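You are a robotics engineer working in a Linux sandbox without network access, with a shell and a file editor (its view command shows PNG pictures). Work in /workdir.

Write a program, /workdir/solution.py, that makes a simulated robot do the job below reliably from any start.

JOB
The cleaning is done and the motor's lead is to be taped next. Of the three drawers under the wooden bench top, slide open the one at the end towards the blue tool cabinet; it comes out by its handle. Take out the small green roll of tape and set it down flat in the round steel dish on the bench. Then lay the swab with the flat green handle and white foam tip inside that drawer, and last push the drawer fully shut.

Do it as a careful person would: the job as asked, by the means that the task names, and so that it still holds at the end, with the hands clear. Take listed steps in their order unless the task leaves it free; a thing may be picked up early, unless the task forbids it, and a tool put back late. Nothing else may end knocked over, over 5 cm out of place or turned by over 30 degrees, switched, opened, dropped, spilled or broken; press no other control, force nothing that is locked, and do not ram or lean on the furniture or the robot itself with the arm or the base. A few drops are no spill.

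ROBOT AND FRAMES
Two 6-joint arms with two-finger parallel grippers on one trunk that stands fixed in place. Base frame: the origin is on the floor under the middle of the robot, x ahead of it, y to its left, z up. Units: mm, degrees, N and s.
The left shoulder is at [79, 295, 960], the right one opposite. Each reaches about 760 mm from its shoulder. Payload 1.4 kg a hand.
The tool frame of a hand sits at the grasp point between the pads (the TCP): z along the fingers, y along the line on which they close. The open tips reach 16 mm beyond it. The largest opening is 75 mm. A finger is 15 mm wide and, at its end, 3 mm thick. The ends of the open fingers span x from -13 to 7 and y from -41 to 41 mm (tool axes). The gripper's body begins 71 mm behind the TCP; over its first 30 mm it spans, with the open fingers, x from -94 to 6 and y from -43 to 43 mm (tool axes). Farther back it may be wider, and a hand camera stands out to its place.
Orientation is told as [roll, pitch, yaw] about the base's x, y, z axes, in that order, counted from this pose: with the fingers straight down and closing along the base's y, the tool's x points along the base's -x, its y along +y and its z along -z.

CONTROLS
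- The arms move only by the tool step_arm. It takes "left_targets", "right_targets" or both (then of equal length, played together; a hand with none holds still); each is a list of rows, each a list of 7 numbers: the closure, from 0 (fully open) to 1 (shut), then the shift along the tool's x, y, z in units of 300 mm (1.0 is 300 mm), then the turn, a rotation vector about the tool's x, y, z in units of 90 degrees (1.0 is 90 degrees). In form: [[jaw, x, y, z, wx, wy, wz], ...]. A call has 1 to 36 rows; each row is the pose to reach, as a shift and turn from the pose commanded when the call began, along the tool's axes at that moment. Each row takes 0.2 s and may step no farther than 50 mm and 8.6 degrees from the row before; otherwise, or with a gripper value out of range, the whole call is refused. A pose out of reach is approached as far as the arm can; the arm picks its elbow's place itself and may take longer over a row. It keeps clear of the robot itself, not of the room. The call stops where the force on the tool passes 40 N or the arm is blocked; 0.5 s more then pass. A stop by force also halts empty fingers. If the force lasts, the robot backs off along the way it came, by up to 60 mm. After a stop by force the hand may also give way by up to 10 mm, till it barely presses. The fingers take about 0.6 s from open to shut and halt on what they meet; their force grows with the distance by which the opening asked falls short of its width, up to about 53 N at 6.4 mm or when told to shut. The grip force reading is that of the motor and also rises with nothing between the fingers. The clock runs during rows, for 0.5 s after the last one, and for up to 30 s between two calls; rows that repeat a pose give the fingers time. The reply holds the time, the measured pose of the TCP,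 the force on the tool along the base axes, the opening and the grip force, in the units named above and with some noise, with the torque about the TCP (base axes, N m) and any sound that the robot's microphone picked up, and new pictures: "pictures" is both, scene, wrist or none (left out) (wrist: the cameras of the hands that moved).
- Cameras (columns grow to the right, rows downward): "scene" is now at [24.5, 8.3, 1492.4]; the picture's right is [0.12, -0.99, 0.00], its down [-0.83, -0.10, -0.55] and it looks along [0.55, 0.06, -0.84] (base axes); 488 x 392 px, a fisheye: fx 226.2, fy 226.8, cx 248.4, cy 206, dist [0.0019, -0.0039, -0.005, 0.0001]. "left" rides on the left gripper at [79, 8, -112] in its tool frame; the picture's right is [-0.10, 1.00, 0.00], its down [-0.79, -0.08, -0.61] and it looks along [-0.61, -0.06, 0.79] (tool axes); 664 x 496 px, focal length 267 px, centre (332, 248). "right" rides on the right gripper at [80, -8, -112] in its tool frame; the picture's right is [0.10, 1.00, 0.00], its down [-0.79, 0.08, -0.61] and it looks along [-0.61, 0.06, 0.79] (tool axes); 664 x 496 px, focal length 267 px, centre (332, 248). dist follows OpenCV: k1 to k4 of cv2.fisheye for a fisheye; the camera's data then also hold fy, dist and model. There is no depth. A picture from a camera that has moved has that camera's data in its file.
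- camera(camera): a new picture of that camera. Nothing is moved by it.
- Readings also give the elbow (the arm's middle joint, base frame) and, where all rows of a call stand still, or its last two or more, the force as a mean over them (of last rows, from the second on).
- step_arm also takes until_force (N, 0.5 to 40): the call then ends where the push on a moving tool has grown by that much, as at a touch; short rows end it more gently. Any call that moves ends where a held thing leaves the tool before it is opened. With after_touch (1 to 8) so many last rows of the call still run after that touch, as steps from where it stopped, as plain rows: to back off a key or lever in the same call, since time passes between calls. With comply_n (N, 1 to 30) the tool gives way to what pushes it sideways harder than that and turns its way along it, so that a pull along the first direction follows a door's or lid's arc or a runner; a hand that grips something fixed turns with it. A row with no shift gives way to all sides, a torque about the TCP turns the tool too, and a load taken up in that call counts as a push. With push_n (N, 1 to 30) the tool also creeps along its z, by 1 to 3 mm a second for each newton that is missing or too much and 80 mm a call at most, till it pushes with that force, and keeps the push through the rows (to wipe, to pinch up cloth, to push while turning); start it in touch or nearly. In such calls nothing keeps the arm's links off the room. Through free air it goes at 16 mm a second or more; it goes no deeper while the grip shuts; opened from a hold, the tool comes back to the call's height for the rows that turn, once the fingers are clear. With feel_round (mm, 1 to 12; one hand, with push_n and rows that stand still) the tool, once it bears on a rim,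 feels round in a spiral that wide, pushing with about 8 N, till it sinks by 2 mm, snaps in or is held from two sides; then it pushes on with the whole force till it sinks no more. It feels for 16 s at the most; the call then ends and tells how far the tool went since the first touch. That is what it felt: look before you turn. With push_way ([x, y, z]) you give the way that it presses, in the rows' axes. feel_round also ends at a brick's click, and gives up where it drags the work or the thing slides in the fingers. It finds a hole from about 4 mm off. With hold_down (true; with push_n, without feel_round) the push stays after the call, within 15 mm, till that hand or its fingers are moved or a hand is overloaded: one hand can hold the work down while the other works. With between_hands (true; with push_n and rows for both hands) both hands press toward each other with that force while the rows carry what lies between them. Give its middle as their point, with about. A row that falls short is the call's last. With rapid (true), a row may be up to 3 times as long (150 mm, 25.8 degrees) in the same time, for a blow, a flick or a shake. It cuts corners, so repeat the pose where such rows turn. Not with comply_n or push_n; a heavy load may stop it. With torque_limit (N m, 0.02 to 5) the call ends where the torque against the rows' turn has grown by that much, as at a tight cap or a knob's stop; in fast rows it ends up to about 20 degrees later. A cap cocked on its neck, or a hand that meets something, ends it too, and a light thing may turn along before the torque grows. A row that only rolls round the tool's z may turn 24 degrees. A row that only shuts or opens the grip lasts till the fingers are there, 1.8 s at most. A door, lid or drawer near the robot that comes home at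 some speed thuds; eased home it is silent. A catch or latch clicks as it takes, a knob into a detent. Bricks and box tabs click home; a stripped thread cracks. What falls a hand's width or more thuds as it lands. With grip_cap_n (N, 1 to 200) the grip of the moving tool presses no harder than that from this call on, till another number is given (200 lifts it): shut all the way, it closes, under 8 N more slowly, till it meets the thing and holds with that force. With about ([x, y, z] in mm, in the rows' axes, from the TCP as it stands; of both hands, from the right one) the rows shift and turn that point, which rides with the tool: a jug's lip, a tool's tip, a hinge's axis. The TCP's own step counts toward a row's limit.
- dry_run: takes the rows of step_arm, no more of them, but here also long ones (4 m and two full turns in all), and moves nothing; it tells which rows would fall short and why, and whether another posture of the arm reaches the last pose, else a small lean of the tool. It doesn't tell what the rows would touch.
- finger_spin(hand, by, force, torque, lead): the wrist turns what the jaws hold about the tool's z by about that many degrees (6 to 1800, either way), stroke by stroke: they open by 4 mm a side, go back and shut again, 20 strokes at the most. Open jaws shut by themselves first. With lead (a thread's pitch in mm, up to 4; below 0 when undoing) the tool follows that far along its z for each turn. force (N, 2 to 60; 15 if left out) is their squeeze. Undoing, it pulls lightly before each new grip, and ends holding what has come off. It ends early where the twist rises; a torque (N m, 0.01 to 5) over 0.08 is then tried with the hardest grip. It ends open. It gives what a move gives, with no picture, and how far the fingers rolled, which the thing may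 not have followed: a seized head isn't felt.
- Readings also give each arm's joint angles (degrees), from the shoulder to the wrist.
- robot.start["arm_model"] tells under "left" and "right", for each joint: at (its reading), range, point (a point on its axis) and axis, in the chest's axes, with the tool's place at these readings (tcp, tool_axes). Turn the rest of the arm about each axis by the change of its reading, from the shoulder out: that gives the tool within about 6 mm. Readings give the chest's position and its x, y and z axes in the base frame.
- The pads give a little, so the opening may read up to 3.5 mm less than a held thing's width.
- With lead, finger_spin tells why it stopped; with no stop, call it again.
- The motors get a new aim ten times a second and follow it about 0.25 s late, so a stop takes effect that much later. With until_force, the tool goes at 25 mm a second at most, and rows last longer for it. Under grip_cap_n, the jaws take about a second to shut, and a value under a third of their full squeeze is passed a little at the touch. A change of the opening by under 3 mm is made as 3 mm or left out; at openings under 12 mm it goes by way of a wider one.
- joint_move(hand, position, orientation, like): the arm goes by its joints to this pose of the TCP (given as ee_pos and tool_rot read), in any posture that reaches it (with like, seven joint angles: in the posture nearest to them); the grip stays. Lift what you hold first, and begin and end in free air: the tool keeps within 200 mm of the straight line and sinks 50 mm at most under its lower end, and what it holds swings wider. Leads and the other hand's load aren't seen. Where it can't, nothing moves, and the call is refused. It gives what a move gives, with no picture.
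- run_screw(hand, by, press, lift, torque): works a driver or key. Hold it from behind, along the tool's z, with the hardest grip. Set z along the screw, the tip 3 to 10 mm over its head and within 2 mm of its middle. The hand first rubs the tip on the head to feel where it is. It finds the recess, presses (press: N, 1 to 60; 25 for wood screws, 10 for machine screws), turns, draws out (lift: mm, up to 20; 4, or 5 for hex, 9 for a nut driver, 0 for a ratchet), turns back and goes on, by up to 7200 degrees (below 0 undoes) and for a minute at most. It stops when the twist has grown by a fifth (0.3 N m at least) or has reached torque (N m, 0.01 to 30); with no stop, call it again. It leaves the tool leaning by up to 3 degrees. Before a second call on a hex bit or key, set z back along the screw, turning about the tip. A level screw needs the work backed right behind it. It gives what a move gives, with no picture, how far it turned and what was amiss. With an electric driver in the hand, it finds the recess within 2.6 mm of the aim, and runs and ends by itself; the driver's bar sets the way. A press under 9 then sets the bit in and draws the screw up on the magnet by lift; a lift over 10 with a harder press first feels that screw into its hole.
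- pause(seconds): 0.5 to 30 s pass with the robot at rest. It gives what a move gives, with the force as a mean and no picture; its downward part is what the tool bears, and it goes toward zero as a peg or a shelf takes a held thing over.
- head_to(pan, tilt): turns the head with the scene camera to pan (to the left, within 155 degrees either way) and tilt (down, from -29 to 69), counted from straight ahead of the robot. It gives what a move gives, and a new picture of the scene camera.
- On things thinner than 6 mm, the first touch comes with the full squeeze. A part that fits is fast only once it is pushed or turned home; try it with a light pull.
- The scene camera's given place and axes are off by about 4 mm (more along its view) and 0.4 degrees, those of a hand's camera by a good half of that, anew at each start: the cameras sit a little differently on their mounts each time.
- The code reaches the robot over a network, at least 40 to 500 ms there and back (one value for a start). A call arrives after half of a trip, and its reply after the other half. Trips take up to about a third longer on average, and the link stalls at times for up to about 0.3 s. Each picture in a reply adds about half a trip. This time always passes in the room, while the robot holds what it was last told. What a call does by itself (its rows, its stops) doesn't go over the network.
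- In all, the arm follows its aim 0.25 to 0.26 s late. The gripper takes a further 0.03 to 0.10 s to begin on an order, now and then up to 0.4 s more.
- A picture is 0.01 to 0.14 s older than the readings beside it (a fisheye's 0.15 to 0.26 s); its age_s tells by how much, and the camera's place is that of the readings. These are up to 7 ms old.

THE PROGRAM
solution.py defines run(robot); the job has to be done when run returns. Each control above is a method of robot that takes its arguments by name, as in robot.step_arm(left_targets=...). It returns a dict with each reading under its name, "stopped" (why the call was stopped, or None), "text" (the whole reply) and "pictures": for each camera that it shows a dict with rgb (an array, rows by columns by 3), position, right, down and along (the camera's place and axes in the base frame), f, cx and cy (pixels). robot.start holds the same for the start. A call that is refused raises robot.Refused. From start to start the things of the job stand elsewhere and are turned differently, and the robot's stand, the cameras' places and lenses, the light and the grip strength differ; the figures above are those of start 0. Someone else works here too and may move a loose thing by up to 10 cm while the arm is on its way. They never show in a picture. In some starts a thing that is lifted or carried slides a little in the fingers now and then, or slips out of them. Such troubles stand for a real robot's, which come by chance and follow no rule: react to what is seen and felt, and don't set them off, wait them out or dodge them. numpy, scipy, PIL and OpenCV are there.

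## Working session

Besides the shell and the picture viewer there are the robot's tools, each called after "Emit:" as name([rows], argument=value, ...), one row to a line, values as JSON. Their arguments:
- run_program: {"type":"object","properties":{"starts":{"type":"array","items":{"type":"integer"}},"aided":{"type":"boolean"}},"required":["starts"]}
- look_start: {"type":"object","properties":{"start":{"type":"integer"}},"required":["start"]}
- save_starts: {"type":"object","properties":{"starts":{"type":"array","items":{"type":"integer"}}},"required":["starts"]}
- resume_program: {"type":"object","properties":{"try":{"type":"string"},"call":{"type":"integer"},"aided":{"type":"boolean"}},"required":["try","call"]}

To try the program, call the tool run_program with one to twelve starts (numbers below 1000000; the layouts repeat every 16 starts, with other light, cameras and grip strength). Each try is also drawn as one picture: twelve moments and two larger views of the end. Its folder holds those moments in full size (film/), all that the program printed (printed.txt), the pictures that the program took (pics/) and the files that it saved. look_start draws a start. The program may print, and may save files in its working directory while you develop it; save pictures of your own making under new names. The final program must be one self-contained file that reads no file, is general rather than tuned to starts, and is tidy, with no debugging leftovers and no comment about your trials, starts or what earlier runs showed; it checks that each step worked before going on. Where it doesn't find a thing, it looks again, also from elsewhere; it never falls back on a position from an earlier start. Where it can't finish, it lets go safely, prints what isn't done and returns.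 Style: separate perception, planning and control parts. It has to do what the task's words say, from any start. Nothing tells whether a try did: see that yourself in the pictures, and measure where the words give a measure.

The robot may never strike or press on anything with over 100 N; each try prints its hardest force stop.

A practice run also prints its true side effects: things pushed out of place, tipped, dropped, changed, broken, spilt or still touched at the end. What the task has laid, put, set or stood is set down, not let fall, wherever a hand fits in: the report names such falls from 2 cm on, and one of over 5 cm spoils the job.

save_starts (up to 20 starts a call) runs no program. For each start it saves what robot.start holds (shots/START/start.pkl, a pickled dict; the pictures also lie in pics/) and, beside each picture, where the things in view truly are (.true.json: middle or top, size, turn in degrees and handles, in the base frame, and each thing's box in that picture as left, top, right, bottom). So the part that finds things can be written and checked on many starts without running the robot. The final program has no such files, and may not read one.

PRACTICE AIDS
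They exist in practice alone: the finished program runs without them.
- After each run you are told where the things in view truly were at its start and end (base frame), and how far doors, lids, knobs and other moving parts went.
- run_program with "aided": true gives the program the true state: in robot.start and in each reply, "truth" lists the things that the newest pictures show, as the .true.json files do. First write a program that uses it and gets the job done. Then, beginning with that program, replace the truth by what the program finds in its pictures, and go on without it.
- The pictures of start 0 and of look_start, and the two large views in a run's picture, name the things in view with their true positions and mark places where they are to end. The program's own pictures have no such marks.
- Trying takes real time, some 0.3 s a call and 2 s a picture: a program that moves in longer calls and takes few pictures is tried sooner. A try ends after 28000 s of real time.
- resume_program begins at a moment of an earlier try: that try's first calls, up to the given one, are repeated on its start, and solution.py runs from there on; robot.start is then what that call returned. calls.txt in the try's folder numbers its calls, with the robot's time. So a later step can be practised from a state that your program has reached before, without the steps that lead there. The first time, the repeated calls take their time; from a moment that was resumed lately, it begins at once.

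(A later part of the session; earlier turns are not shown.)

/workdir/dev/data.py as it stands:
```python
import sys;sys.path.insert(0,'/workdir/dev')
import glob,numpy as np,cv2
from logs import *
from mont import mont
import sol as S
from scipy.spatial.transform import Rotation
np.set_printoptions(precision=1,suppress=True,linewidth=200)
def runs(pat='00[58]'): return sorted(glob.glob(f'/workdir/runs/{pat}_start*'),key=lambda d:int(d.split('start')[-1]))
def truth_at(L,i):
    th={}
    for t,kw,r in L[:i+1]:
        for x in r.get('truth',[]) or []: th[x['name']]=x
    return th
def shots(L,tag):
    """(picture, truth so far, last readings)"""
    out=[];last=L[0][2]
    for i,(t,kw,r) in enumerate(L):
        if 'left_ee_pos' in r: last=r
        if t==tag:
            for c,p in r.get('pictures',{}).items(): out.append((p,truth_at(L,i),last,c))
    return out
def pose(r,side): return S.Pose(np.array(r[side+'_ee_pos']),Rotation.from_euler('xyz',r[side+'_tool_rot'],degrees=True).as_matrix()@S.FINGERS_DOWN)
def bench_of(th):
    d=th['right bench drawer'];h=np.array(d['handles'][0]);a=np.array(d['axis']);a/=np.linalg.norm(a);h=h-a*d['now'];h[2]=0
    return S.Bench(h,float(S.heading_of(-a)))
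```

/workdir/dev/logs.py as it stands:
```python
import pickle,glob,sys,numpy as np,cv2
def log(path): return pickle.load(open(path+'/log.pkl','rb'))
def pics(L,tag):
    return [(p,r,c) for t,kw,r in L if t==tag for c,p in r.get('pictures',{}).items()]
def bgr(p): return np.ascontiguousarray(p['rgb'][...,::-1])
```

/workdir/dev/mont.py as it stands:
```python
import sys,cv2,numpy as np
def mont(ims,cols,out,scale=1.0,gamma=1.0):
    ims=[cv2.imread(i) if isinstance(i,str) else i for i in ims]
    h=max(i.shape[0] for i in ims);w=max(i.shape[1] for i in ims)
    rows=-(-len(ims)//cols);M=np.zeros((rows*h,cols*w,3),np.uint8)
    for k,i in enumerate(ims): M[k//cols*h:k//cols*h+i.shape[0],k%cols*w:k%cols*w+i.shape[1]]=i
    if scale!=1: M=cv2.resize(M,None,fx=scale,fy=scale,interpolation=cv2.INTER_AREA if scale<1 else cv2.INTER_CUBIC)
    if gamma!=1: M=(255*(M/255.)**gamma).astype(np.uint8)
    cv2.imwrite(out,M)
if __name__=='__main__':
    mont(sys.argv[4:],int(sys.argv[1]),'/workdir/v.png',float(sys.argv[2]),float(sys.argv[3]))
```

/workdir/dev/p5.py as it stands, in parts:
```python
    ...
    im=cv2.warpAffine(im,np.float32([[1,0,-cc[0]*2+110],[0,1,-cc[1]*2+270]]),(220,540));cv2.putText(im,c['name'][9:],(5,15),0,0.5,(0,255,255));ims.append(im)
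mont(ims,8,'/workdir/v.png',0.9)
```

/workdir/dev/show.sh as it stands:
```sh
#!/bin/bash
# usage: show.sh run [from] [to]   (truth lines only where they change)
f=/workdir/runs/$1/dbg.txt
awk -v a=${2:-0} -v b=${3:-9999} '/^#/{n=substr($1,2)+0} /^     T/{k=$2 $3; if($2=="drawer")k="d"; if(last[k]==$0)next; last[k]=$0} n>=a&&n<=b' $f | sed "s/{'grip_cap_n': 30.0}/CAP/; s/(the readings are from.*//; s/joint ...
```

Emit:
run_program(starts=[41,42,43,44,45,46,47,49], aided=true)

```text
start 41: the program ran to its end; ended at 398 s after 165 calls; force stops 0; side effects: none; picture: runs/013_start41/film.png
truly, at the start (base frame, mm): right bench drawer middle [821.0, 42.0, 691.0], slid to 0.0 (shut 0.0, open 330.0); foam swab middle [525.0, 237.0, 806.0], turned 153.0 degrees
truly, at the end (base frame, mm): right bench drawer middle [605.0, -174.0, 691.0], slid to 305.0 (shut 0.0, open 330.0); insulating tape middle [733.0, 162.0, 813.0], turned -60.0 degrees; steel parts dish middle [731.0, 166.0, 813.0], turned 40.0 degrees; foam swab middle [628.0, -294.0, 674.0], turned 134.0 degrees; right bench drawer inside top [627.0, -152.0, 667.0], turned -45.0 degrees
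truly, parts that move: right bench drawer slides from 0 (shut) to 330 (open) mm: 0 at the start, 0 to 305.5 on the way, 305 at the end; middle bench drawer slides from 0 (shut) to 330 (open) mm: 0 at the start, 0 to 0 on the way, 0 at the end; left bench drawer slides from 0 (shut) to 330 (open) mm: 0 at the start, 0 to 0 on the way, 0 at the end; volts dial turns from 0 (shut) to 240 (open) degrees: 0 at the start, 0 to 0 on the way, 0 at the end; motor pulley turns from 0 (shut) to 360 (open) degrees: -0 at the start, -0 to -0 on the way, -0 at the end
setback #165: no arm can slide the drawer
setback #165: no arm can slide the drawer
setback #165: no arm can slide the drawer
setback #165: no arm can slide the drawer
setback #165: no arm can slide the drawer
Gave up because no arm can slide the drawer. Not done: shut the drawer.

start 42: the program ran to its end; ended at 486 s after 106 calls; force stops 0; side effects: none; picture: runs/013_start42/film.png
truly, at the start (base frame, mm): right bench drawer middle [750.0, 254.0, 691.0], slid to 0.0 (shut 0.0, open 330.0); steel parts dish middle [713.0, 496.0, 813.0], turned 20.0 degrees; foam swab middle [611.0, 389.0, 806.0], turned -66.0 degrees; middle bench drawer middle [452.0, 551.0, 691.0], slid to 0.0 (shut 0.0, open 330.0)
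truly, at the end (base frame, mm): right bench drawer middle [534.0, 37.0, 691.0], slid to 306.0 (shut 0.0, open 330.0); insulating tape middle [603.0, -96.0, 677.0], turned 132.0 degrees; steel parts dish middle [713.0, 496.0, 813.0], turned 20.0 degrees; foam swab middle [611.0, 389.0, 806.0], turned -66.0 degrees; right bench drawer inside top [555.0, 59.0, 667.0], turned -45.0 degrees
truly, parts that move: right bench drawer slides from 0 (shut) to 330 (open) mm: 0 at the start, 0 to 306 on the way, 306 at the end; middle bench drawer slides from 0 (shut) to 330 (open) mm: 0 at the start, 0 to 0 on the way, 0 at the end; left bench drawer slides from 0 (shut) to 330 (open) mm: 0 at the start, 0 to 0 on the way, 0 at the end
setback #91: the step does not come to an end
Gave up because the step does not come to an end. Not done: set the tape in the dish; lay the swab in the drawer; shut the drawer.

start 43: the program ran to its end; ended at 288 s after 118 calls; force stops 0; side effects: none; picture: runs/013_start43/film.png
truly, at the start (base frame, mm): right bench drawer middle [678.0, -113.0, 691.0], slid to 0.0 (shut 0.0, open 330.0); steel parts dish middle [690.0, -147.0, 813.0], turned -177.0 degrees; foam swab middle [627.0, -16.0, 806.0], turned -133.0 degrees; felt oiler middle [624.0, -335.0, 807.0], turned -132.0 degrees
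truly, at the end (base frame, mm): right bench drawer middle [462.0, 102.0, 691.0], slid to 304.6 (shut 0.0, open 330.0); insulating tape middle [692.0, -151.0, 813.0], turned 121.0 degrees; steel parts dish middle [690.0, -148.0, 813.0], turned -178.0 degrees; foam swab middle [437.0, 88.0, 674.0], turned -164.0 degrees; right bench drawer inside top [484.0, 80.0, 667.0], turned -135.0 degrees
truly, parts that move: right bench drawer slides from 0 (shut) to 330 (open) mm: 0 at the start, 0 to 304.6 on the way, 304.6 at the end; spray bottle trigger turns from 0 (shut) to 20 (open) degrees: -0 at the start, -0 to -0 on the way, -0 at the end; middle bench drawer slides from 0 (shut) to 330 (open) mm: 0 at the start, 0 to 0 on the way, 0 at the end
setback #86: the right arm does not reach
setback #118: no arm can slide the drawer
setback #118: no arm can slide the drawer
setback #118: no arm can slide the drawer
setback #118: no arm can slide the drawer
setback #118: no arm can slide the drawer
Gave up because no arm can slide the drawer. Not done: shut the drawer.

start 44: the program ran to its end; ended at 208 s after 85 calls; force stops 0; side effects: none; picture: runs/013_start44/film.png
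truly, at the start (base frame, mm): right bench drawer middle [678.0, -43.0, 691.0], slid to 0.0 (shut 0.0, open 330.0); steel parts dish middle [680.0, -141.0, 813.0], turned 133.0 degrees; foam swab middle [528.0, -110.0, 806.0], turned -138.0 degrees; felt oiler middle [612.0, -276.0, 807.0], turned -132.0 degrees
truly, at the end (base frame, mm): right bench drawer middle [477.0, 158.0, 691.0], slid to 283.5 (shut 0.0, open 330.0); insulating tape middle [684.0, -140.0, 813.0], turned 22.0 degrees; steel parts dish middle [680.0, -141.0, 813.0], turned 133.0 degrees; foam swab middle [438.0, 144.0, 674.0], turned -166.0 degrees; right bench drawer inside top [499.0, 136.0, 667.0], turned -135.0 degrees
truly, parts that move: right bench drawer slides from 0 (shut) to 330 (open) mm: 0 at the start, 0 to 283.5 on the way, 283.5 at the end
setback #85: no arm can slide the drawer
setback #85: no arm can slide the drawer
setback #85: no arm can slide the drawer
setback #85: no arm can slide the drawer
setback #85: no arm can slide the drawer
Gave up because no arm can slide the drawer. Not done: shut the drawer.

start 45: the program ran to its end; ended at 210 s after 85 calls; force stops 0; side effects: none; picture: runs/013_start45/film.png
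truly, at the start (base frame, mm): right bench drawer middle [607.0, -43.0, 691.0], slid to 0.0 (shut 0.0, open 330.0); steel parts dish middle [630.0, -128.0, 813.0], turned 69.0 degrees; foam swab middle [451.0, -119.0, 806.0], turned -101.0 degrees; felt oiler middle [541.0, -276.0, 807.0], turned -132.0 degrees; new belt clip middle [675.0, -414.0, 810.0], turned -135.0 degrees
truly, at the end (base frame, mm): right bench drawer middle [393.0, 171.0, 691.0], slid to 302.8 (shut 0.0, open 330.0); insulating tape middle [629.0, -130.0, 813.0], turned 148.0 degrees; steel parts dish middle [630.0, -128.0, 813.0], turned 69.0 degrees; foam swab middle [333.0, 139.0, 674.0], turned -134.0 degrees; right bench drawer inside top [415.0, 150.0, 667.0], turned -135.0 degrees
truly, parts that move: right bench drawer slides from 0 (shut) to 330 (open) mm: 0 at the start, 0 to 303 on the way, 302.8 at the end; middle bench drawer slides from 0 (shut) to 330 (open) mm: 0 at the start, 0 to 0 on the way, 0 at the end
setback #85: no arm can slide the drawer
setback #85: no arm can slide the drawer
setback #85: no arm can slide the drawer
setback #85: no arm can slide the drawer
setback #85: no arm can slide the drawer
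Gave up because no arm can slide the drawer. Not done: shut the drawer.

start 46: the program ran to its end; ended at 203 s after 85 calls; force stops 0; side effects: none; picture: runs/013_start46/film.png
truly, at the start (base frame, mm): right bench drawer middle [678.0, -113.0, 691.0], slid to 0.0 (shut 0.0, open 330.0); steel parts dish middle [714.0, -151.0, 813.0], turned -31.0 degrees; foam swab middle [540.0, -130.0, 806.0], turned 46.0 degrees; felt oiler middle [645.0, -313.0, 807.0], turned -132.0 degrees
truly, at the end (base frame, mm): right bench drawer middle [465.0, 99.0, 691.0], slid to 301.1 (shut 0.0, open 330.0); insulating tape middle [717.0, -152.0, 813.0], turned 53.0 degrees; steel parts dish middle [714.0, -151.0, 813.0], turned -31.0 degrees; foam swab middle [386.0, 78.0, 674.0], turned 42.0 degrees; right bench drawer inside top [486.0, 78.0, 667.0], turned -135.0 degrees
truly, parts that move: right bench drawer slides from 0 (shut) to 330 (open) mm: 0 at the start, 0 to 301.1 on the way, 301.1 at the end
setback #85: no arm can slide the drawer
setback #85: no arm can slide the drawer
setback #85: no arm can slide the drawer
setback #85: no arm can slide the drawer
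setback #85: no arm can slide the drawer
Gave up because no arm can slide the drawer. Not done: shut the drawer.

start 47: the program ran to its end; ended at 334 s after 131 calls; force stops 1, the hardest at 40 N; side effects: none; picture: runs/013_start47/film.png
truly, at the start (base frame, mm): right bench drawer middle [607.0, -113.0, 691.0], slid to 0.0 (shut 0.0, open 330.0); steel parts dish middle [758.0, -107.0, 813.0], turned 26.0 degrees; foam swab middle [548.0, -90.0, 806.0], turned -120.0 degrees; felt oiler middle [605.0, -283.0, 807.0], turned -132.0 degrees; new belt clip middle [675.0, -485.0, 810.0], turned -135.0 degrees
truly, at the end (base frame, mm): right bench drawer middle [392.0, 101.0, 691.0], slid to 303.6 (shut 0.0, open 330.0); insulating tape middle [735.0, -112.0, 813.0], turned -18.0 degrees; steel parts dish middle [749.0, -107.0, 813.0], turned 25.0 degrees; foam swab middle [368.0, 76.0, 674.0], turned -163.0 degrees; right bench drawer inside top [414.0, 80.0, 667.0], turned -135.0 degrees
truly, parts that move: right bench drawer slides from 0 (shut) to 330 (open) mm: 0 at the start, 0 to 303.6 on the way, 303.6 at the end; middle bench drawer slides from 0 (shut) to 330 (open) mm: 0 at the start, 0 to 0 on the way, 0 at the end
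setback #67: the tape is not where it was
setback #131: no arm can slide the drawer
setback #131: no arm can slide the drawer
setback #131: no arm can slide the drawer
setback #131: no arm can slide the drawer
setback #131: no arm can slide the drawer
Gave up because no arm can slide the drawer. Not done: shut the drawer.

start 49: the program ran to its end; ended at 228 s after 104 calls; force stops 0; side effects: none; picture: runs/013_start49/film.png
truly, at the start (base frame, mm): right bench drawer middle [607.0, 99.0, 691.0], slid to 0.0 (shut 0.0, open 330.0); steel parts dish middle [709.0, 69.0, 813.0], turned -128.0 degrees; foam swab middle [416.0, -4.0, 806.0], turned -179.0 degrees; felt oiler middle [543.0, -133.0, 807.0], turned -132.0 degrees; new belt clip middle [675.0, -273.0, 810.0], turned -135.0 degrees
truly, at the end (base frame, mm): right bench drawer middle [394.0, 312.0, 691.0], slid to 301.4 (shut 0.0, open 330.0); insulating tape middle [710.0, 71.0, 813.0], turned -47.0 degrees; steel parts dish middle [709.0, 70.0, 813.0], turned -126.0 degrees; foam swab middle [328.0, 316.0, 674.0], turned -178.0 degrees; right bench drawer inside top [416.0, 290.0, 667.0], turned -135.0 degrees
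truly, parts that move: right bench drawer slides from 0 (shut) to 330 (open) mm: 0 at the start, 0 to 301.4 on the way, 301.4 at the end; middle bench drawer slides from 0 (shut) to 330 (open) mm: 0 at the start, 0 to 0 on the way, 0 at the end
setback #104: no arm can slide the drawer
setback #104: no arm can slide the drawer
setback #104: no arm can slide the drawer
setback #104: no arm can slide the drawer
setback #104: no arm can slide the drawer
Gave up because no arm can slide the drawer. Not done: shut the drawer.
```

```bash
cd /workdir && dev/show.sh 013_start42 8 60 | grep -v "   fit" | cut -c1-170; echo ======; dev/show.sh 013_start43 78 92 | grep -v "   fit" | cut -c1-170
```

```text
#8 t=37.3 r n=36 p=[654.0 -50.9 919.8] F=[-6.6 -3.0 2.0] o=75.1 g=0.0   
#9 t=39.5 r n=7 p=[594.0 76.5 758.1] F=[-4.2 -2.1 3.0] o=75.1 g=0.0   
#10 t=41.0 r n=3 p=[584.5 76.7 736.5] F=[0.9 -0.2 1.7] o=75.1 g=0.0   
#11 camera {'camera': 'right'} 
HANDLE [-14.1  -1.5  10.1] [ 1.7 -0.8  0.2]
#12 t=44.9 r n=3 p=[594.7 106.0 736.8] F=[-8.8 -5.2 5.9] o=43.9 g=0.1   
#13 t=46.0 r n=1 p=[592.1 101.9 730.0] F=[4.4 4.0 -1.6] o=43.9 g=0.0   
#14 t=47.2 r n=2 p=[608.1 116.7 729.7] F=[-9.8 -6.4 5.3] o=43.9 g=0.0   
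#15 t=48.5 r n=2 p=[603.7 115.9 720.8] F=[0.8 -0.2 2.2] o=43.9 g=0.0   
#16 t=49.9 r n=10 p=[601.9 114.1 711.1] F=[4.0 2.2 -2.0] o=43.9 g=0.1 {'until_force': 16.0} stopped in row 3 (right hand): the force on the tool changed by as much as was
#17 t=52.6 r n=9 p=[622.4 133.2 724.0] F=[-13.3 -7.7 6.7] o=43.9 g=0.0 {'until_force': 20.0}  
#18 t=55.6 r n=3 p=[618.8 131.1 713.7] F=[2.2 -0.1 -0.3] o=9.4 g=29.6 CAP  
     T drawer -0.0
#19 t=58.1 r n=8 p=[544.6 51.6 713.8] F=[9.6 6.3 -9.7] o=9.4 g=30.2   
     T drawer 106.8
#20 t=60.5 r n=8 p=[466.6 -25.8 712.3] F=[3.2 3.1 -6.9] o=9.4 g=30.1   
     T drawer 215.6
#21 t=62.8 r n=7 p=[402.3 -90.6 711.0] F=[2.5 2.4 -5.4] o=9.4 g=29.8   
     T drawer 305.9
#22 t=63.9 r n=1 p=[401.5 -89.6 710.8] F=[0.0 -0.6 0.8] o=9.4 g=29.5   
     T drawer 306.0
#23 t=65.5 r n=3 p=[401.4 -89.7 710.8] F=[-0.6 -0.3 -0.6] o=44.3 g=0.0 CAP  
#24 t=67.2 r n=4 p=[377.1 -113.2 737.6] F=[0.1 0.9 -5.6] o=44.3 g=0.2   
#25 t=76.2 r n=30 p=[-122.2 -520.1 994.0] F=[-2.2 -4.1 0.2] o=44.3 g=0.1   
#26 head_to {'pan': 17.04774689022528 'tilt': 55.0} 
     T tape [595.0 -94.0 677.0] 136.0 0
LOCATED tape [610.  -95.1 677. ] 0.0 [718.  492.8 800. ]
TAKE left t50.0 h-30 [602.9 -91.  682.5] hov[ 0.  0. 90.] goal=False q=[-36.8  87.1  40.7   2.4   5.2  -4.4]
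#27 t=94.5 l n=36 p=[635.7 109.6 974.0] F=[-11.0 4.4 -2.1] o=75.1 g=0.0   
#28 t=97.6 l n=11 p=[611.5 -96.5 801.7] F=[0.9 -0.3 2.3] o=75.1 g=0.1   
#29 camera {'camera': 'left'} 
SEEN tape [593.5 -95.4 684.1] -0.0 [-2.9  0.1 -1.2]
#30 t=103.6 l n=2 p=[584.3 -89.2 774.0] F=[10.8 -8.1 -3.5] o=75.1 g=0.1   
#31 t=105.5 l n=5 p=[588.6 -93.7 728.6] F=[-6.8 5.1 3.0] o=75.1 g=0.0   
#32 t=106.7 l n=2 p=[583.9 -93.1 721.6] F=[-1.3 0.6 1.6] o=75.1 g=0.1   
#33 t=108.0 l n=2 p=[586.3 -89.3 721.8] F=[6.9 -5.1 -4.9] o=75.1 g=0.0   
#34 camera {'camera': 'left'} 
SEEN tape [596.8 -95.  682.8] -0.0 [-2.2 -0.6 -0.9]
#35 t=111.8 l n=3 p=[592.5 -95.0 705.1] F=[-8.9 6.8 2.7] o=75.1 g=0.0   
#36 t=113.1 l n=2 p=[591.9 -89.6 699.7] F=[1.6 -1.1 2.6] o=75.1 g=0.0   
#37 t=114.3 l n=2 p=[591.9 -94.8 696.9] F=[-0.9 1.0 0.9] o=75.1 g=0.1   
#38 t=115.6 l n=2 p=[588.5 -88.4 688.3] F=[-5.3 4.0 4.1] o=75.1 g=0.0   
#39 t=116.6 l n=1 p=[594.1 -91.9 687.8] F=[-9.2 6.6 5.2] o=75.1 g=0.0   
#40 t=118.1 l n=2 p=[595.8 -96.1 687.3] F=[-8.6 7.0 6.8] o=75.1 g=0.0   
OFFSET -0.95 [3.3 1.5 3.1]
#41 t=120.2 l n=3 p=[596.3 -97.4 687.6] F=[0.7 -0.3 3.4] o=59.4 g=29.2 CAP  
     T tape [598.0 -91.0 678.0] 135.0 0
#42 t=121.8 l n=4 p=[588.6 -86.8 716.8] F=[6.2 -4.7 -4.1] o=59.2 g=28.6   
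     T tape [587.0 -83.0 704.0] 134.0 1
#43 t=123.5 l n=4 p=[587.5 -89.9 774.2] F=[10.9 -7.5 -5.2] o=59.2 g=28.5   
     T tape [588.0 -84.0 761.0] 134.0 1
PUT left t50.0 h15 [705.3 489.3 817. ] hov[-18.1  -4.9  70. ] goal=True q=[16.6 70.2 43.7 16.1 -1.2  1. ]
#44 t=129.2 l n=22 p=[698.5 485.7 907.2] F=[-15.0 -5.9 -2.0] o=59.0 g=28.0   
     T tape [696.0 484.0 893.0] 178.0 7
#45 camera {'camera': 'left'} 
DISH (array([8.6 1.2 6.3]) array([ 1.1 -7.2 15.1])) None
#46 t=150.0 l n=1 p=[698.6 486.8 907.5] F=[-5.7 -1.4 -0.3] o=59.0 g=28.2   
     T tape [696.0 485.0 893.0] 178.0 7
#47 head_to {'pan': 34.4640425242574 'tilt': 50.0} 
PUT left t55.0 h-15 [706.  490.9 821.1] hov[-19.4   5.2  70. ] goal=True q=[ 22.2  75.3  34.4  21.7 -29.7  23.5]
#48 t=154.6 l n=7 p=[695.6 492.0 915.1] F=[-10.2 -6.5 -2.3] o=59.0 g=28.1   
     T tape [696.0 491.0 901.0] 149.0 12
#49 camera {'camera': 'left'} 
DISH (array([8.3 1.7 7.3]) array([ -0.4 -12.3 -14.7])) None
#50 t=174.1 l n=1 p=[695.8 493.0 915.6] F=[-5.3 -3.5 -0.6] o=59.0 g=28.2   
     T tape [696.0 492.0 901.0] 149.0 12
#51 head_to {'pan': 34.37868466281686 'tilt': 50.0} 
PUT left t50.0 h15 [707.3 490.5 817. ] hov[-18.1  -4.9  70. ] goal=True q=[16.6 71.2 41.6 17.2 -1.3  1.1]
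#52 t=183.1 l n=7 p=[699.2 489.3 913.1] F=[-2.2 0.1 0.2] o=59.0 g=27.8   
     T tape [696.0 491.0 898.0] 178.0 6
#53 camera {'camera': 'left'} 
DISH (array([8.3 1.4 7.3]) array([ 1.1 -7.1 15. ])) None
#54 t=201.9 l n=1 p=[699.6 488.3 912.8] F=[-4.9 -0.9 0.2] o=59.0 g=27.6   
     T tape [697.0 490.0 898.0] 178.0 6
#55 head_to {'pan': 34.45625583281841 'tilt': 50.0} 
     T tape [697.0 489.0 898.0] 178.0 6
PUT left t55.0 h-15 [706.  494.6 821.1] hov[-19.4   5.2  70. ] goal=True q=[ 22.5  76.3  32.3  22.9 -29.9  23.8]
#56 t=211.4 l n=7 p=[694.4 495.6 916.5] F=[-9.0 -4.4 -1.4] o=59.0 g=27.1   
     T tape [694.0 495.0 902.0] 149.0 12
#57 camera {'camera': 'left'} 
DISH (array([8.1 1.7 7.2]) array([ -0.6 -12.5 -14.6])) None
#58 t=231.5 l n=1 p=[694.4 496.9 916.7] F=[-5.3 -3.5 -1.0] o=59.0 g=27.6   
     T tape [694.0 496.0 902.0] 149.0 12
#59 head_to {'pan': 34.47789338205834 'tilt': 50.0} 
PUT left t50.0 h15 [707.3 490.  817. ] hov[-18.1  -4.9  70. ] goal=True q=[16.6 71.2 41.8 17.1 -1.2  1. ]
#60 t=240.8 l n=7 p=[699.5 489.6 914.5] F=[-14.6 -4.6 -1.4] o=59.0 g=28.0   
     T tape [697.0 491.0 897.0] 178.0 9
======
#78 t=171.3 r n=3 p=[683.6 -149.7 827.1] F=[-0.7 0.2 -0.4] o=73.2 g=0.0 CAP  
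     T tape [692.0 -150.0 813.0] 122.0 0
#79 t=172.7 r n=4 p=[678.6 -153.9 861.8] F=[3.1 1.0 -2.2] o=73.2 g=0.0   
     T tape [692.0 -151.0 813.0] 121.0 0
     T dish [690.0 -148.0 813.0] -178.0 0
#80 t=174.1 r n=3 p=[656.7 -155.2 888.8] F=[-1.0 -0.6 -0.1] o=73.2 g=0.1   
#81 camera {'camera': 'right'} 
   LYING [ 3.2 -1.6 14.1] 0.94
#82 t=187.0 r n=36 p=[-109.9 -528.0 1004.4] F=[1.7 1.4 -0.2] o=73.2 g=0.0   
#83 t=187.8 r n=1 p=[-119.3 -518.6 1002.9] F=[1.9 2.3 -1.5] o=73.2 g=0.0   
#84 head_to {'pan': 1.2390897422538814 'tilt': 55.0} 
LOCATED swab [643.  -12.7 806. ] -130.15 [ 695.2 -148.6  800. ]
TAKE right t45.0 h50 [638.  -18.6 815.6] hov[-11.2 -13.2  70. ] goal=False q=[ 22.4  68.8  43.2  26.5  19.  -20.2]
#85 t=205.6 r n=34 p=[497.8 -118.5 1139.4] F=[-6.5 -1.8 -8.1] o=35.4 g=0.1   
#86 t=207.9 r n=15 p=[575.8 -56.7 1002.3] F=[-2.0 -0.4 -0.5] o=35.4 g=0.2   ["right hand out of reach approached as far as the arm can: row 9 (row 9: the arm can't take t
SETBACK the right arm does not reach
#87 t=217.0 r n=28 p=[11.1 -599.9 1021.3] F=[0.8 2.4 -1.2] o=35.4 g=0.0   
#88 t=218.6 r n=5 p=[-116.8 -526.4 997.7] F=[3.5 4.7 -4.1] o=35.4 g=0.1   
#89 joint_move
#90 head_to {'pan': 1.2390897422538814 'tilt': 55.0} 
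LOCATED swab [643.  -12.6 806. ] -130.15 [ 696.3 -148.4  800. ]
TAKE right t45.0 h50 [638.  -18.5 815.6] hov[-11.2 -13.2  70. ] goal=False q=[ 22.4  68.8  43.1  26.5  19.  -20.2]
#91 t=238.6 r n=27 p=[573.2 -314.3 1088.3] F=[-9.6 1.1 -5.3] o=35.4 g=0.0   
#92 t=241.6 r n=11 p=[630.2 -34.1 906.2] F=[-15.8 -4.7 -2.2] o=35.4 g=0.1   
```

```bash
cd /workdir && dev/show.sh 013_start47 24 100 | cut -c1-170
```

```text
#24 t=62.9 l n=30 p=[-122.9 519.3 1005.3] F=[1.1 -1.7 -0.2] o=44.4 g=0.0   
#25 head_to {'pan': 1.1081493549116292 'tilt': 55.0} 
     T tape [263.0 49.0 677.0] -3.0 0
LOCATED tape [269.   50.1 677. ] 0.0 [ 759.8 -106.   800. ]
TAKE right t0.0 h45 [267.6  48.7 686. ] hov[ 0.  0. 70.] goal=False q=[57.8 61.7 81.  37.2  0.  12.8]
#26 t=78.7 r n=22 p=[329.8 -204.6 1004.2] F=[-0.9 0.9 0.3] o=75.0 g=0.0   
#27 t=82.1 r n=14 p=[270.6 55.1 769.7] F=[-3.6 -5.8 2.4] o=75.0 g=0.1   
#28 camera {'camera': 'right'} 
   fit tape_outline 0.64 0.84 [ 1.8 -0.7 -0.2 -1.5  0.5  0.2  0.   0.   0. ]
SEEN tape [251.   55.5 678.8] -0.0 [ 6.3 -2.6 -0.6]
#29 t=84.9 r n=2 p=[248.5 54.0 759.2] F=[4.4 6.1 -1.9] o=75.0 g=0.0   
#30 t=86.1 r n=3 p=[254.1 60.2 725.9] F=[0.2 0.8 0.5] o=75.0 g=0.0   
#31 t=87.1 r n=2 p=[246.5 50.5 718.7] F=[-1.7 -3.8 3.2] o=75.0 g=0.0   
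#32 t=88.1 r n=2 p=[253.7 58.9 724.0] F=[-0.4 0.2 -3.5] o=75.0 g=0.1   
#33 t=89.1 r n=2 p=[247.8 53.7 721.6] F=[1.8 3.3 -2.3] o=75.0 g=0.0   
#34 camera {'camera': 'right'} 
   fit tape_outline 0.59 0.87 [-0.2  0.4 -0.   0.3  0.9 -0.1  0.   0.   0. ]
SEEN tape [253.   61.8 677.3] -0.0 [ 5.8 -1.8 -0.7]
#35 t=91.3 r n=1 p=[254.7 65.5 725.0] F=[-4.1 -6.1 2.8] o=75.0 g=0.1   
#36 t=92.1 r n=1 p=[251.6 58.7 717.9] F=[-0.2 1.8 0.6] o=75.0 g=0.1   
#37 camera {'camera': 'right'} 
   fit tape_outline 0.59 0.84 [-0.1  0.1 -0.1  0.2 -0.1 -0.1  0.   0.  -0. ]
SEEN tape [254.2  60.8 677.1] -0.0 [ 5.6 -1.5 -0.8]
#38 t=94.3 r n=2 p=[255.0 63.7 700.0] F=[-2.4 -6.6 2.2] o=75.0 g=0.0   
#39 t=95.2 r n=2 p=[252.2 59.4 692.0] F=[1.9 1.0 0.8] o=75.0 g=0.1   
#40 t=96.2 r n=2 p=[253.6 60.3 688.1] F=[-5.4 -6.1 4.3] o=75.0 g=0.1   
#41 t=97.2 r n=2 p=[253.1 60.5 687.6] F=[-0.1 1.8 6.5] o=75.0 g=0.1   
#42 t=98.0 r n=1 p=[252.9 60.2 686.8] F=[-4.0 -3.0 10.0] o=75.0 g=0.1   
OFFSET 0.68 [-1.3 -0.5  9.7]
#43 t=100.0 r n=3 p=[254.4 59.2 686.9] F=[0.7 2.9 10.1] o=59.5 g=27.2 CAP  
     T drawer 303.3
     T tape [266.0 47.0 678.0] -1.0 0
#44 t=101.4 r n=4 p=[249.6 51.1 717.1] F=[0.0 1.6 -3.2] o=59.3 g=28.1   
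     T tape [260.0 39.0 706.0] -1.0 1
#45 t=102.6 r n=3 p=[252.5 63.1 758.1] F=[3.8 5.4 -4.2] o=59.3 g=27.9   
     T tape [264.0 51.0 746.0] -1.0 1
PUT right t0.0 h15 [ 410.4 -157.2  818.5] hov[ 0.  0. 70.] goal=False q=[21.4 40.5 87.2 52.4  0.   6.4]
#46 t=112.6 r n=11 p=[414.8 -154.5 899.7] F=[-8.7 -3.2 -2.0] o=59.3 g=27.6   
     T tape [418.0 -157.0 893.0] -30.0 3
#47 t=114.0 r n=4 p=[411.3 -155.7 853.4] F=[0.9 0.3 2.7] o=59.3 g=28.2   
     T tape [414.0 -159.0 847.0] -30.0 5
#48 t=115.2 r n=3 p=[411.2 -157.2 831.2] F=[-0.4 0.0 1.8] o=59.3 g=27.4   
     T tape [414.0 -161.0 825.0] -30.0 5
#49 t=116.0 r n=1 p=[411.0 -156.1 823.1] F=[1.9 1.7 1.4] o=59.3 g=28.4   
     T tape [414.0 -161.0 817.0] -31.0 5
#50 t=116.8 r n=1 p=[412.2 -157.4 817.6] F=[-2.1 -0.3 4.3] o=59.3 g=27.8   
     T tape [415.0 -161.0 812.0] -30.0 5
#51 t=117.6 r n=1 p=[411.8 -155.4 817.4] F=[5.8 1.8 7.2] o=59.3 g=27.8   
     T tape [415.0 -161.0 812.0] -31.0 5
#52 t=118.6 r n=2 p=[412.2 -157.1 815.8] F=[1.7 1.8 7.6] o=59.3 g=27.8   
     T tape [415.0 -161.0 811.0] -30.0 3
LOWERED -3.38
#53 t=119.6 r n=2 p=[411.4 -156.6 817.5] F=[1.1 0.3 0.5] o=59.3 g=27.0   
#54 t=121.0 r n=3 p=[411.5 -156.7 817.5] F=[2.0 0.5 0.7] o=73.4 g=0.1 CAP  
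     T tape [415.0 -160.0 809.0] -31.0 0
#55 t=122.4 r n=4 p=[413.6 -153.1 856.7] F=[0.4 -0.3 -2.3] o=73.4 g=0.1   
#56 t=123.8 r n=4 p=[416.2 -154.3 904.2] F=[-0.2 0.0 -1.9] o=73.4 g=0.0   
#57 t=132.6 r n=26 p=[-122.5 -518.8 1003.9] F=[4.9 4.6 -4.1] o=73.4 g=0.0   
#58 head_to {'pan': 1.1081493549116292 'tilt': 55.0} 
LOCATED tape [ 422.7 -163.1  809.5] 0.0 [ 759.7 -106.6  800. ]
TAKE right t50.0 h30 [ 415.6 -167.2  815. ] hov[-16.3  -9.4  70. ] goal=False q=[ 17.2  15.  145.6 -29.9   9.8  -8.3]
#59 t=148.6 r n=25 p=[426.7 -254.9 900.1] F=[0.4 0.0 0.5] o=73.4 g=0.1   
#60 t=149.8 r n=3 p=[407.1 -174.1 896.3] F=[5.5 0.3 -0.8] o=73.4 g=0.1   
#61 camera {'camera': 'right'} 
   fit tape_outline 0.29 0.45 [-0.1 -0.2  0.4  0.3  0.8 -0.3  0.   0.   0. ]
   fit tape_outline 0.25 0.52 [-0.5  1.2  0.8  3.3  2.7 -2.  -1.5  1.5  0. ]
SEEN tape [ 457.8 -121.7  772.2] -4.08 [-1.6  4.   2.8]
#62 t=155.3 r n=6 p=[438.7 -131.2 854.2] F=[-6.1 -3.9 -0.2] o=73.4 g=0.1   
#63 t=156.5 r n=3 p=[451.9 -123.0 823.1] F=[-7.3 -4.2 5.3] o=73.4 g=0.1   
#64 t=157.3 r n=1 p=[452.6 -125.0 822.3] F=[-2.8 -2.2 9.0] o=73.3 g=0.1   
#65 t=158.1 r n=1 p=[451.5 -123.3 822.3] F=[-1.4 -2.0 10.4] o=73.3 g=0.1   
#66 t=158.9 r n=1 p=[451.5 -123.2 822.4] F=[-0.2 -0.4 10.0] o=73.3 g=0.2   
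#67 camera {'camera': 'right'} 
   fit tape_outline 0.16 0.3 [-0.2 -0.9  0.3  0.1 -0.4 -0.1  0.   0.   0. ]
   fit tape_outline 0.2 0.35 [ 0.1  0.2 -0.1  1.3  0.2 -1.1  0.6  0.   0. ]
SETBACK the tape is not where it was
#68 t=163.0 r n=4 p=[433.4 -135.3 848.8] F=[2.7 2.5 0.3] o=73.4 g=0.0   
#69 t=170.7 r n=24 p=[-33.8 -555.6 973.2] F=[0.2 -0.3 -3.5] o=73.4 g=0.0   
#70 t=172.1 r n=4 p=[-120.9 -517.3 998.8] F=[1.4 0.8 -3.6] o=73.4 g=0.0   
#71 head_to {'pan': 1.1081493549116292 'tilt': 55.0} 
LOCATED tape [ 422.5 -163.1  809.5] 0.0 [ 759.5 -106.9  800. ]
TAKE right t50.0 h0 [ 414.3 -163.1  815. ] hov[-18.8   0.   70. ] goal=False q=[ 28.2  15.9 143.1 -25.4 -21.2  19. ]
#72 t=188.6 r n=30 p=[402.4 -158.7 902.1] F=[0.2 0.8 2.3] o=73.4 g=0.1   
#73 camera {'camera': 'right'} 
   fit tape_outline 0.56 0.79 [ 0.6 -0.7  0.4 -0.7  0.2 -1.2  0.   0.   0. ]
SEEN tape [ 414.1 -155.4  814.2] 0.0 [ 2.3 -2.6  1.6]
#74 t=192.4 r n=2 p=[387.8 -154.0 892.2] F=[6.3 2.6 -0.5] o=73.4 g=0.1   
#75 t=193.8 r n=4 p=[404.9 -156.7 851.7] F=[-1.7 -0.8 3.1] o=73.4 g=0.1   
#76 camera {'camera': 'right'} 
   fit tape_outline 0.45 0.66 [-0.  -0.  -0.1  0.4 -0.1 -0.2  0.   0.   0. ]
SEEN tape [ 416.8 -157.   813.9] 0.0 [ 2.3 -2.7  1.3]
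#77 t=196.4 r n=3 p=[407.5 -157.5 830.3] F=[-0.5 -0.3 2.8] o=73.4 g=0.2   
#78 t=197.2 r n=1 p=[408.9 -157.5 823.0] F=[-1.9 0.7 3.8] o=73.4 g=0.1   
#79 t=198.0 r n=1 p=[408.3 -156.2 821.8] F=[-6.0 -2.5 11.2] o=73.3 g=0.0   
#80 t=198.8 r n=1 p=[409.7 -156.4 821.1] F=[-19.8 -9.8 21.7] o=72.9 g=0.1   
OFFSET 1.73 [ 1.1 -0.7 10.1]
#81 t=199.7 r n=3 p=[411.4 -155.1 822.8] F=[-0.7 0.1 1.8] o=62.9 g=0.1 CAP stopped in row 1 (right hand): the force on the tool passed its limit at 40 N 
#82 t=200.9 r n=3 p=[410.8 -157.1 854.9] F=[-0.7 0.1 -4.8] o=61.0 g=27.7   
     T tape [414.0 -162.0 841.0] -31.0 2
#83 t=202.1 r n=3 p=[390.7 -155.6 891.5] F=[0.5 -1.5 -2.6] o=61.0 g=27.4   
     T tape [394.0 -162.0 877.0] -31.0 2
PUT right t60.0 h15 [ 741.4 -111.8  833.3] hov[-20.5  -5.5  70. ] goal=True q=[15.5 73.1 40.9  5.9 -0.5  0.3]
#84 t=212.5 r n=14 p=[722.7 -115.7 921.9] F=[-4.4 -0.6 0.0] o=61.0 g=27.3   
     T tape [726.0 -117.0 905.0] -18.0 7
#85 camera {'camera': 'right'} 
     T tape [727.0 -117.0 905.0] -18.0 7
   fit tape_outline 0.83 1.0 [-0.4 -1.1  1.4  0.1  0.6 -0.1  0.   0.   0. ]
   fit dish_outline 0.06 0.17 [ 0.5 -0.5 -0.  -0.  -0.   0.2  0.   0.   0. ]
   fit dish_outline -1.0 0.0 [ 0.9  0.8  1.9 -0.5 -2.7  3.1  0.   0.   0. ]
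   fit dish_outline 0.04 0.11 [-0.2  0.5 -0.9 -0.2 -0.6 -0.3  0.   0.   0. ]
   fit dish_outline -1.0 0.0 [ 0.4 -0.4 -2.9  0.8 -2.1 -0.2  0.   0.   0. ]
   fit dish_outline -1.0 0.0 [-0.7 -1.6 -1.3  1.3 -0.9  0.1  0.   0.   0. ]
   fit dish_outline -1.0 0.0 [ 1.8 -1.1  0.3  2.6  0.3 -0.7  0.   0.   0. ]
   fit dish_outline -1.0 0.0 [ 2.7  1.1  5.2 -4.1 -3.4 11.4  0.   0.   0. ]
   fit dish_outline 0.07 0.18 [-2.3 -1.2  0.2 -1.3  0.1 -0.3  0.   0.   0. ]
DISH (array([-1.  -1.3 17. ]) array([ 0.8 -7.3 14.7])) None
#86 t=229.2 r n=1 p=[723.2 -116.0 921.9] F=[-3.7 -0.8 0.0] o=61.0 g=27.5   
#87 head_to {'pan': -8.010501308217721 'tilt': 50.0} 
     T tape [727.0 -118.0 905.0] -18.0 7
PUT right t60.0 h15 [ 737.9 -108.2  833.3] hov[-20.5  -5.5  70. ] goal=True q=[16.  72.1 43.1  4.9 -0.8  0.5]
#88 t=238.6 r n=3 p=[711.8 -116.0 901.4] F=[10.8 2.2 -1.0] o=61.0 g=27.7   
     T tape [716.0 -120.0 883.0] -18.0 4
#89 camera {'camera': 'right'} 
   fit tape_outline 0.84 1.0 [-0.  -0.8  0.1  0.  -0.   0.   0.   0.  -0. ]
   fit dish_outline 0.66 0.89 [ 0.3 -0.7  0.  -0.1 -0.   0.1  0.   0.   0. ]
   fit dish_outline 0.66 0.89 [ 0. -0. -0.  0.  0. -0.  0.  0.  0.]
DISH (array([-1.  -1.  17.5]) array([ 0.6 -5.4 14.6])) (array([ 754.6 -102.8  811.1]) array([ 1.  -2.5  0.1]))
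#90 t=242.6 r n=3 p=[730.3 -107.2 883.8] F=[-1.7 -0.7 1.6] o=61.0 g=27.6   
     T tape [735.0 -112.0 867.0] -18.0 8
#91 camera {'camera': 'right'} 
   fit tape_outline 0.83 1.0 [ 0.  -1.1 -0.1  0.  -0.  -0.   0.   0.   0. ]
   fit dish_outline 0.61 0.89 [ 0.1  0.1  0.  -0.  -0.   0.1  0.   0.   0. ]
   fit dish_outline 0.61 0.89 [-0. -0. -0.  0.  0. -0.  0.  0.  0.]
DISH (array([-0.9 -1.3 16.9]) array([ 1.2 -8.6 15.2])) (array([ 754.6 -102.8  810.1]) array([ 1.1 -2.1  0.1]))
#92 t=247.7 r n=4 p=[728.4 -106.6 855.6] F=[-6.1 -2.4 2.6] o=61.0 g=27.6   
     T tape [733.0 -112.0 839.0] -18.0 6
#93 t=248.5 r n=1 p=[732.7 -110.0 849.8] F=[-7.7 -1.4 0.4] o=61.0 g=27.3   
     T tape [737.0 -111.0 833.0] -18.0 7
     T dish [757.0 -108.0 813.0] 26.0 0
#94 t=249.5 r n=2 p=[730.1 -107.4 840.2] F=[1.7 0.3 1.0] o=61.0 g=27.9   
     T tape [735.0 -112.0 823.0] -18.0 6
     T dish [752.0 -109.0 813.0] 27.0 0
#95 t=250.3 r n=1 p=[729.8 -107.6 837.1] F=[-1.0 0.5 3.9] o=61.0 g=27.3   
     T tape [734.0 -112.0 821.0] -18.0 6
     T dish [751.0 -109.0 813.0] 27.0 0
#96 t=251.2 r n=1 p=[729.6 -107.0 836.2] F=[-10.0 -3.1 6.5] o=61.0 g=27.4   
#97 t=251.9 r n=1 p=[730.9 -110.7 836.2] F=[0.8 0.7 7.9] o=61.0 g=27.6   
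LOWERED -7.21
#98 t=252.9 r n=2 p=[730.1 -109.6 837.1] F=[-14.4 -4.3 1.7] o=61.0 g=27.6   
#99 t=254.3 r n=3 p=[731.7 -110.1 839.1] F=[1.3 0.8 1.1] o=73.1 g=0.1 CAP  
     T tape [735.0 -112.0 813.0] -18.0 0
     T dish [749.0 -107.0 813.0] 25.0 0
#100 t=255.9 r n=5 p=[731.5 -105.6 881.7] F=[0.7 0.2 -2.7] o=73.1 g=0.1   
```

```bash
cd /workdir/dev && cat > vp.py <<'EOF'
"""usage: vp.py run:n ...  -> v.png montage of the pictures of these calls"""
from data import *
ims=[]
for a in sys.argv[1:]:
    d,ns=a.split(':');L=log('/workdir/runs/'+d)
    for n in ns.split(','):
        for t,kw,r in L:
            if kw.get('n')==int(n):
                for p in r['pictures'].values():
                    im=cv2.resize((255*(bgr(p)/255.)**.8).astype(np.uint8),(664,496));cv2.putText(im,f'{d}#{n}',(5,20),0,0.6,(0,255,255));ims.append(im)
mont(ims,min(3,len(ims)),'/workdir/v.png',1.0 if len(ims)<3 else .9)
EOF
python3 vp.py 013_start42:45,49,47 013_start47:61,85,89; grep -A12 "#45 camera" ../runs/013_start42/dbg.txt | grep fit; grep "#86" ../runs/013_start43/dbg.txt
```

```text
   fit tape_outline 0.65 0.89 [ 1.   1.   0.7 -0.1 -0.7 -0.   0.   0.   0. ]
   fit dish_outline -1.0 0.0 [-0.5 -0.3  0.3 -0.2  0.2  0.   0.   0.   0. ]
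   fit dish_outline -1.0 0.0 [ 1.5  2.  -0.3  2.4  0.   1.4  0.   0.   0. ]
   fit dish_outline -1.0 0.0 [-2.2  0.5 -2.3 -1.9  0.9  3.2  0.   0.   0. ]
   fit dish_outline 0.11 0.19 [ 1.4 -1.6  0.2  0.3  0.3  0.4  0.   0.   0. ]
   fit dish_outline -1.0 0.0 [-1.5 -1.3 -1.3  3.1 -0.4 -0.2  0.   0.   0. ]
   fit dish_outline 0.28 0.47 [ 1.7 -1.   0.1  2.1  0.6 -0.   0.   0.   0. ]
   fit dish_outline -1.0 0.0 [ 2.2 -0.3  1.9  0.5  2.1 -0.3  0.   0.   0. ]
#86 t=207.9 r n=15 p=[575.8, -56.7, 1002.3] F=[-2.0, -0.4, -0.5] o=35.4 g=0.2   ["right hand out of reach, approached as far as the arm can: row 9 (row 9: the arm can't take that pose from this posture; short by 24.0 mm and 0.0 degrees)"]
```

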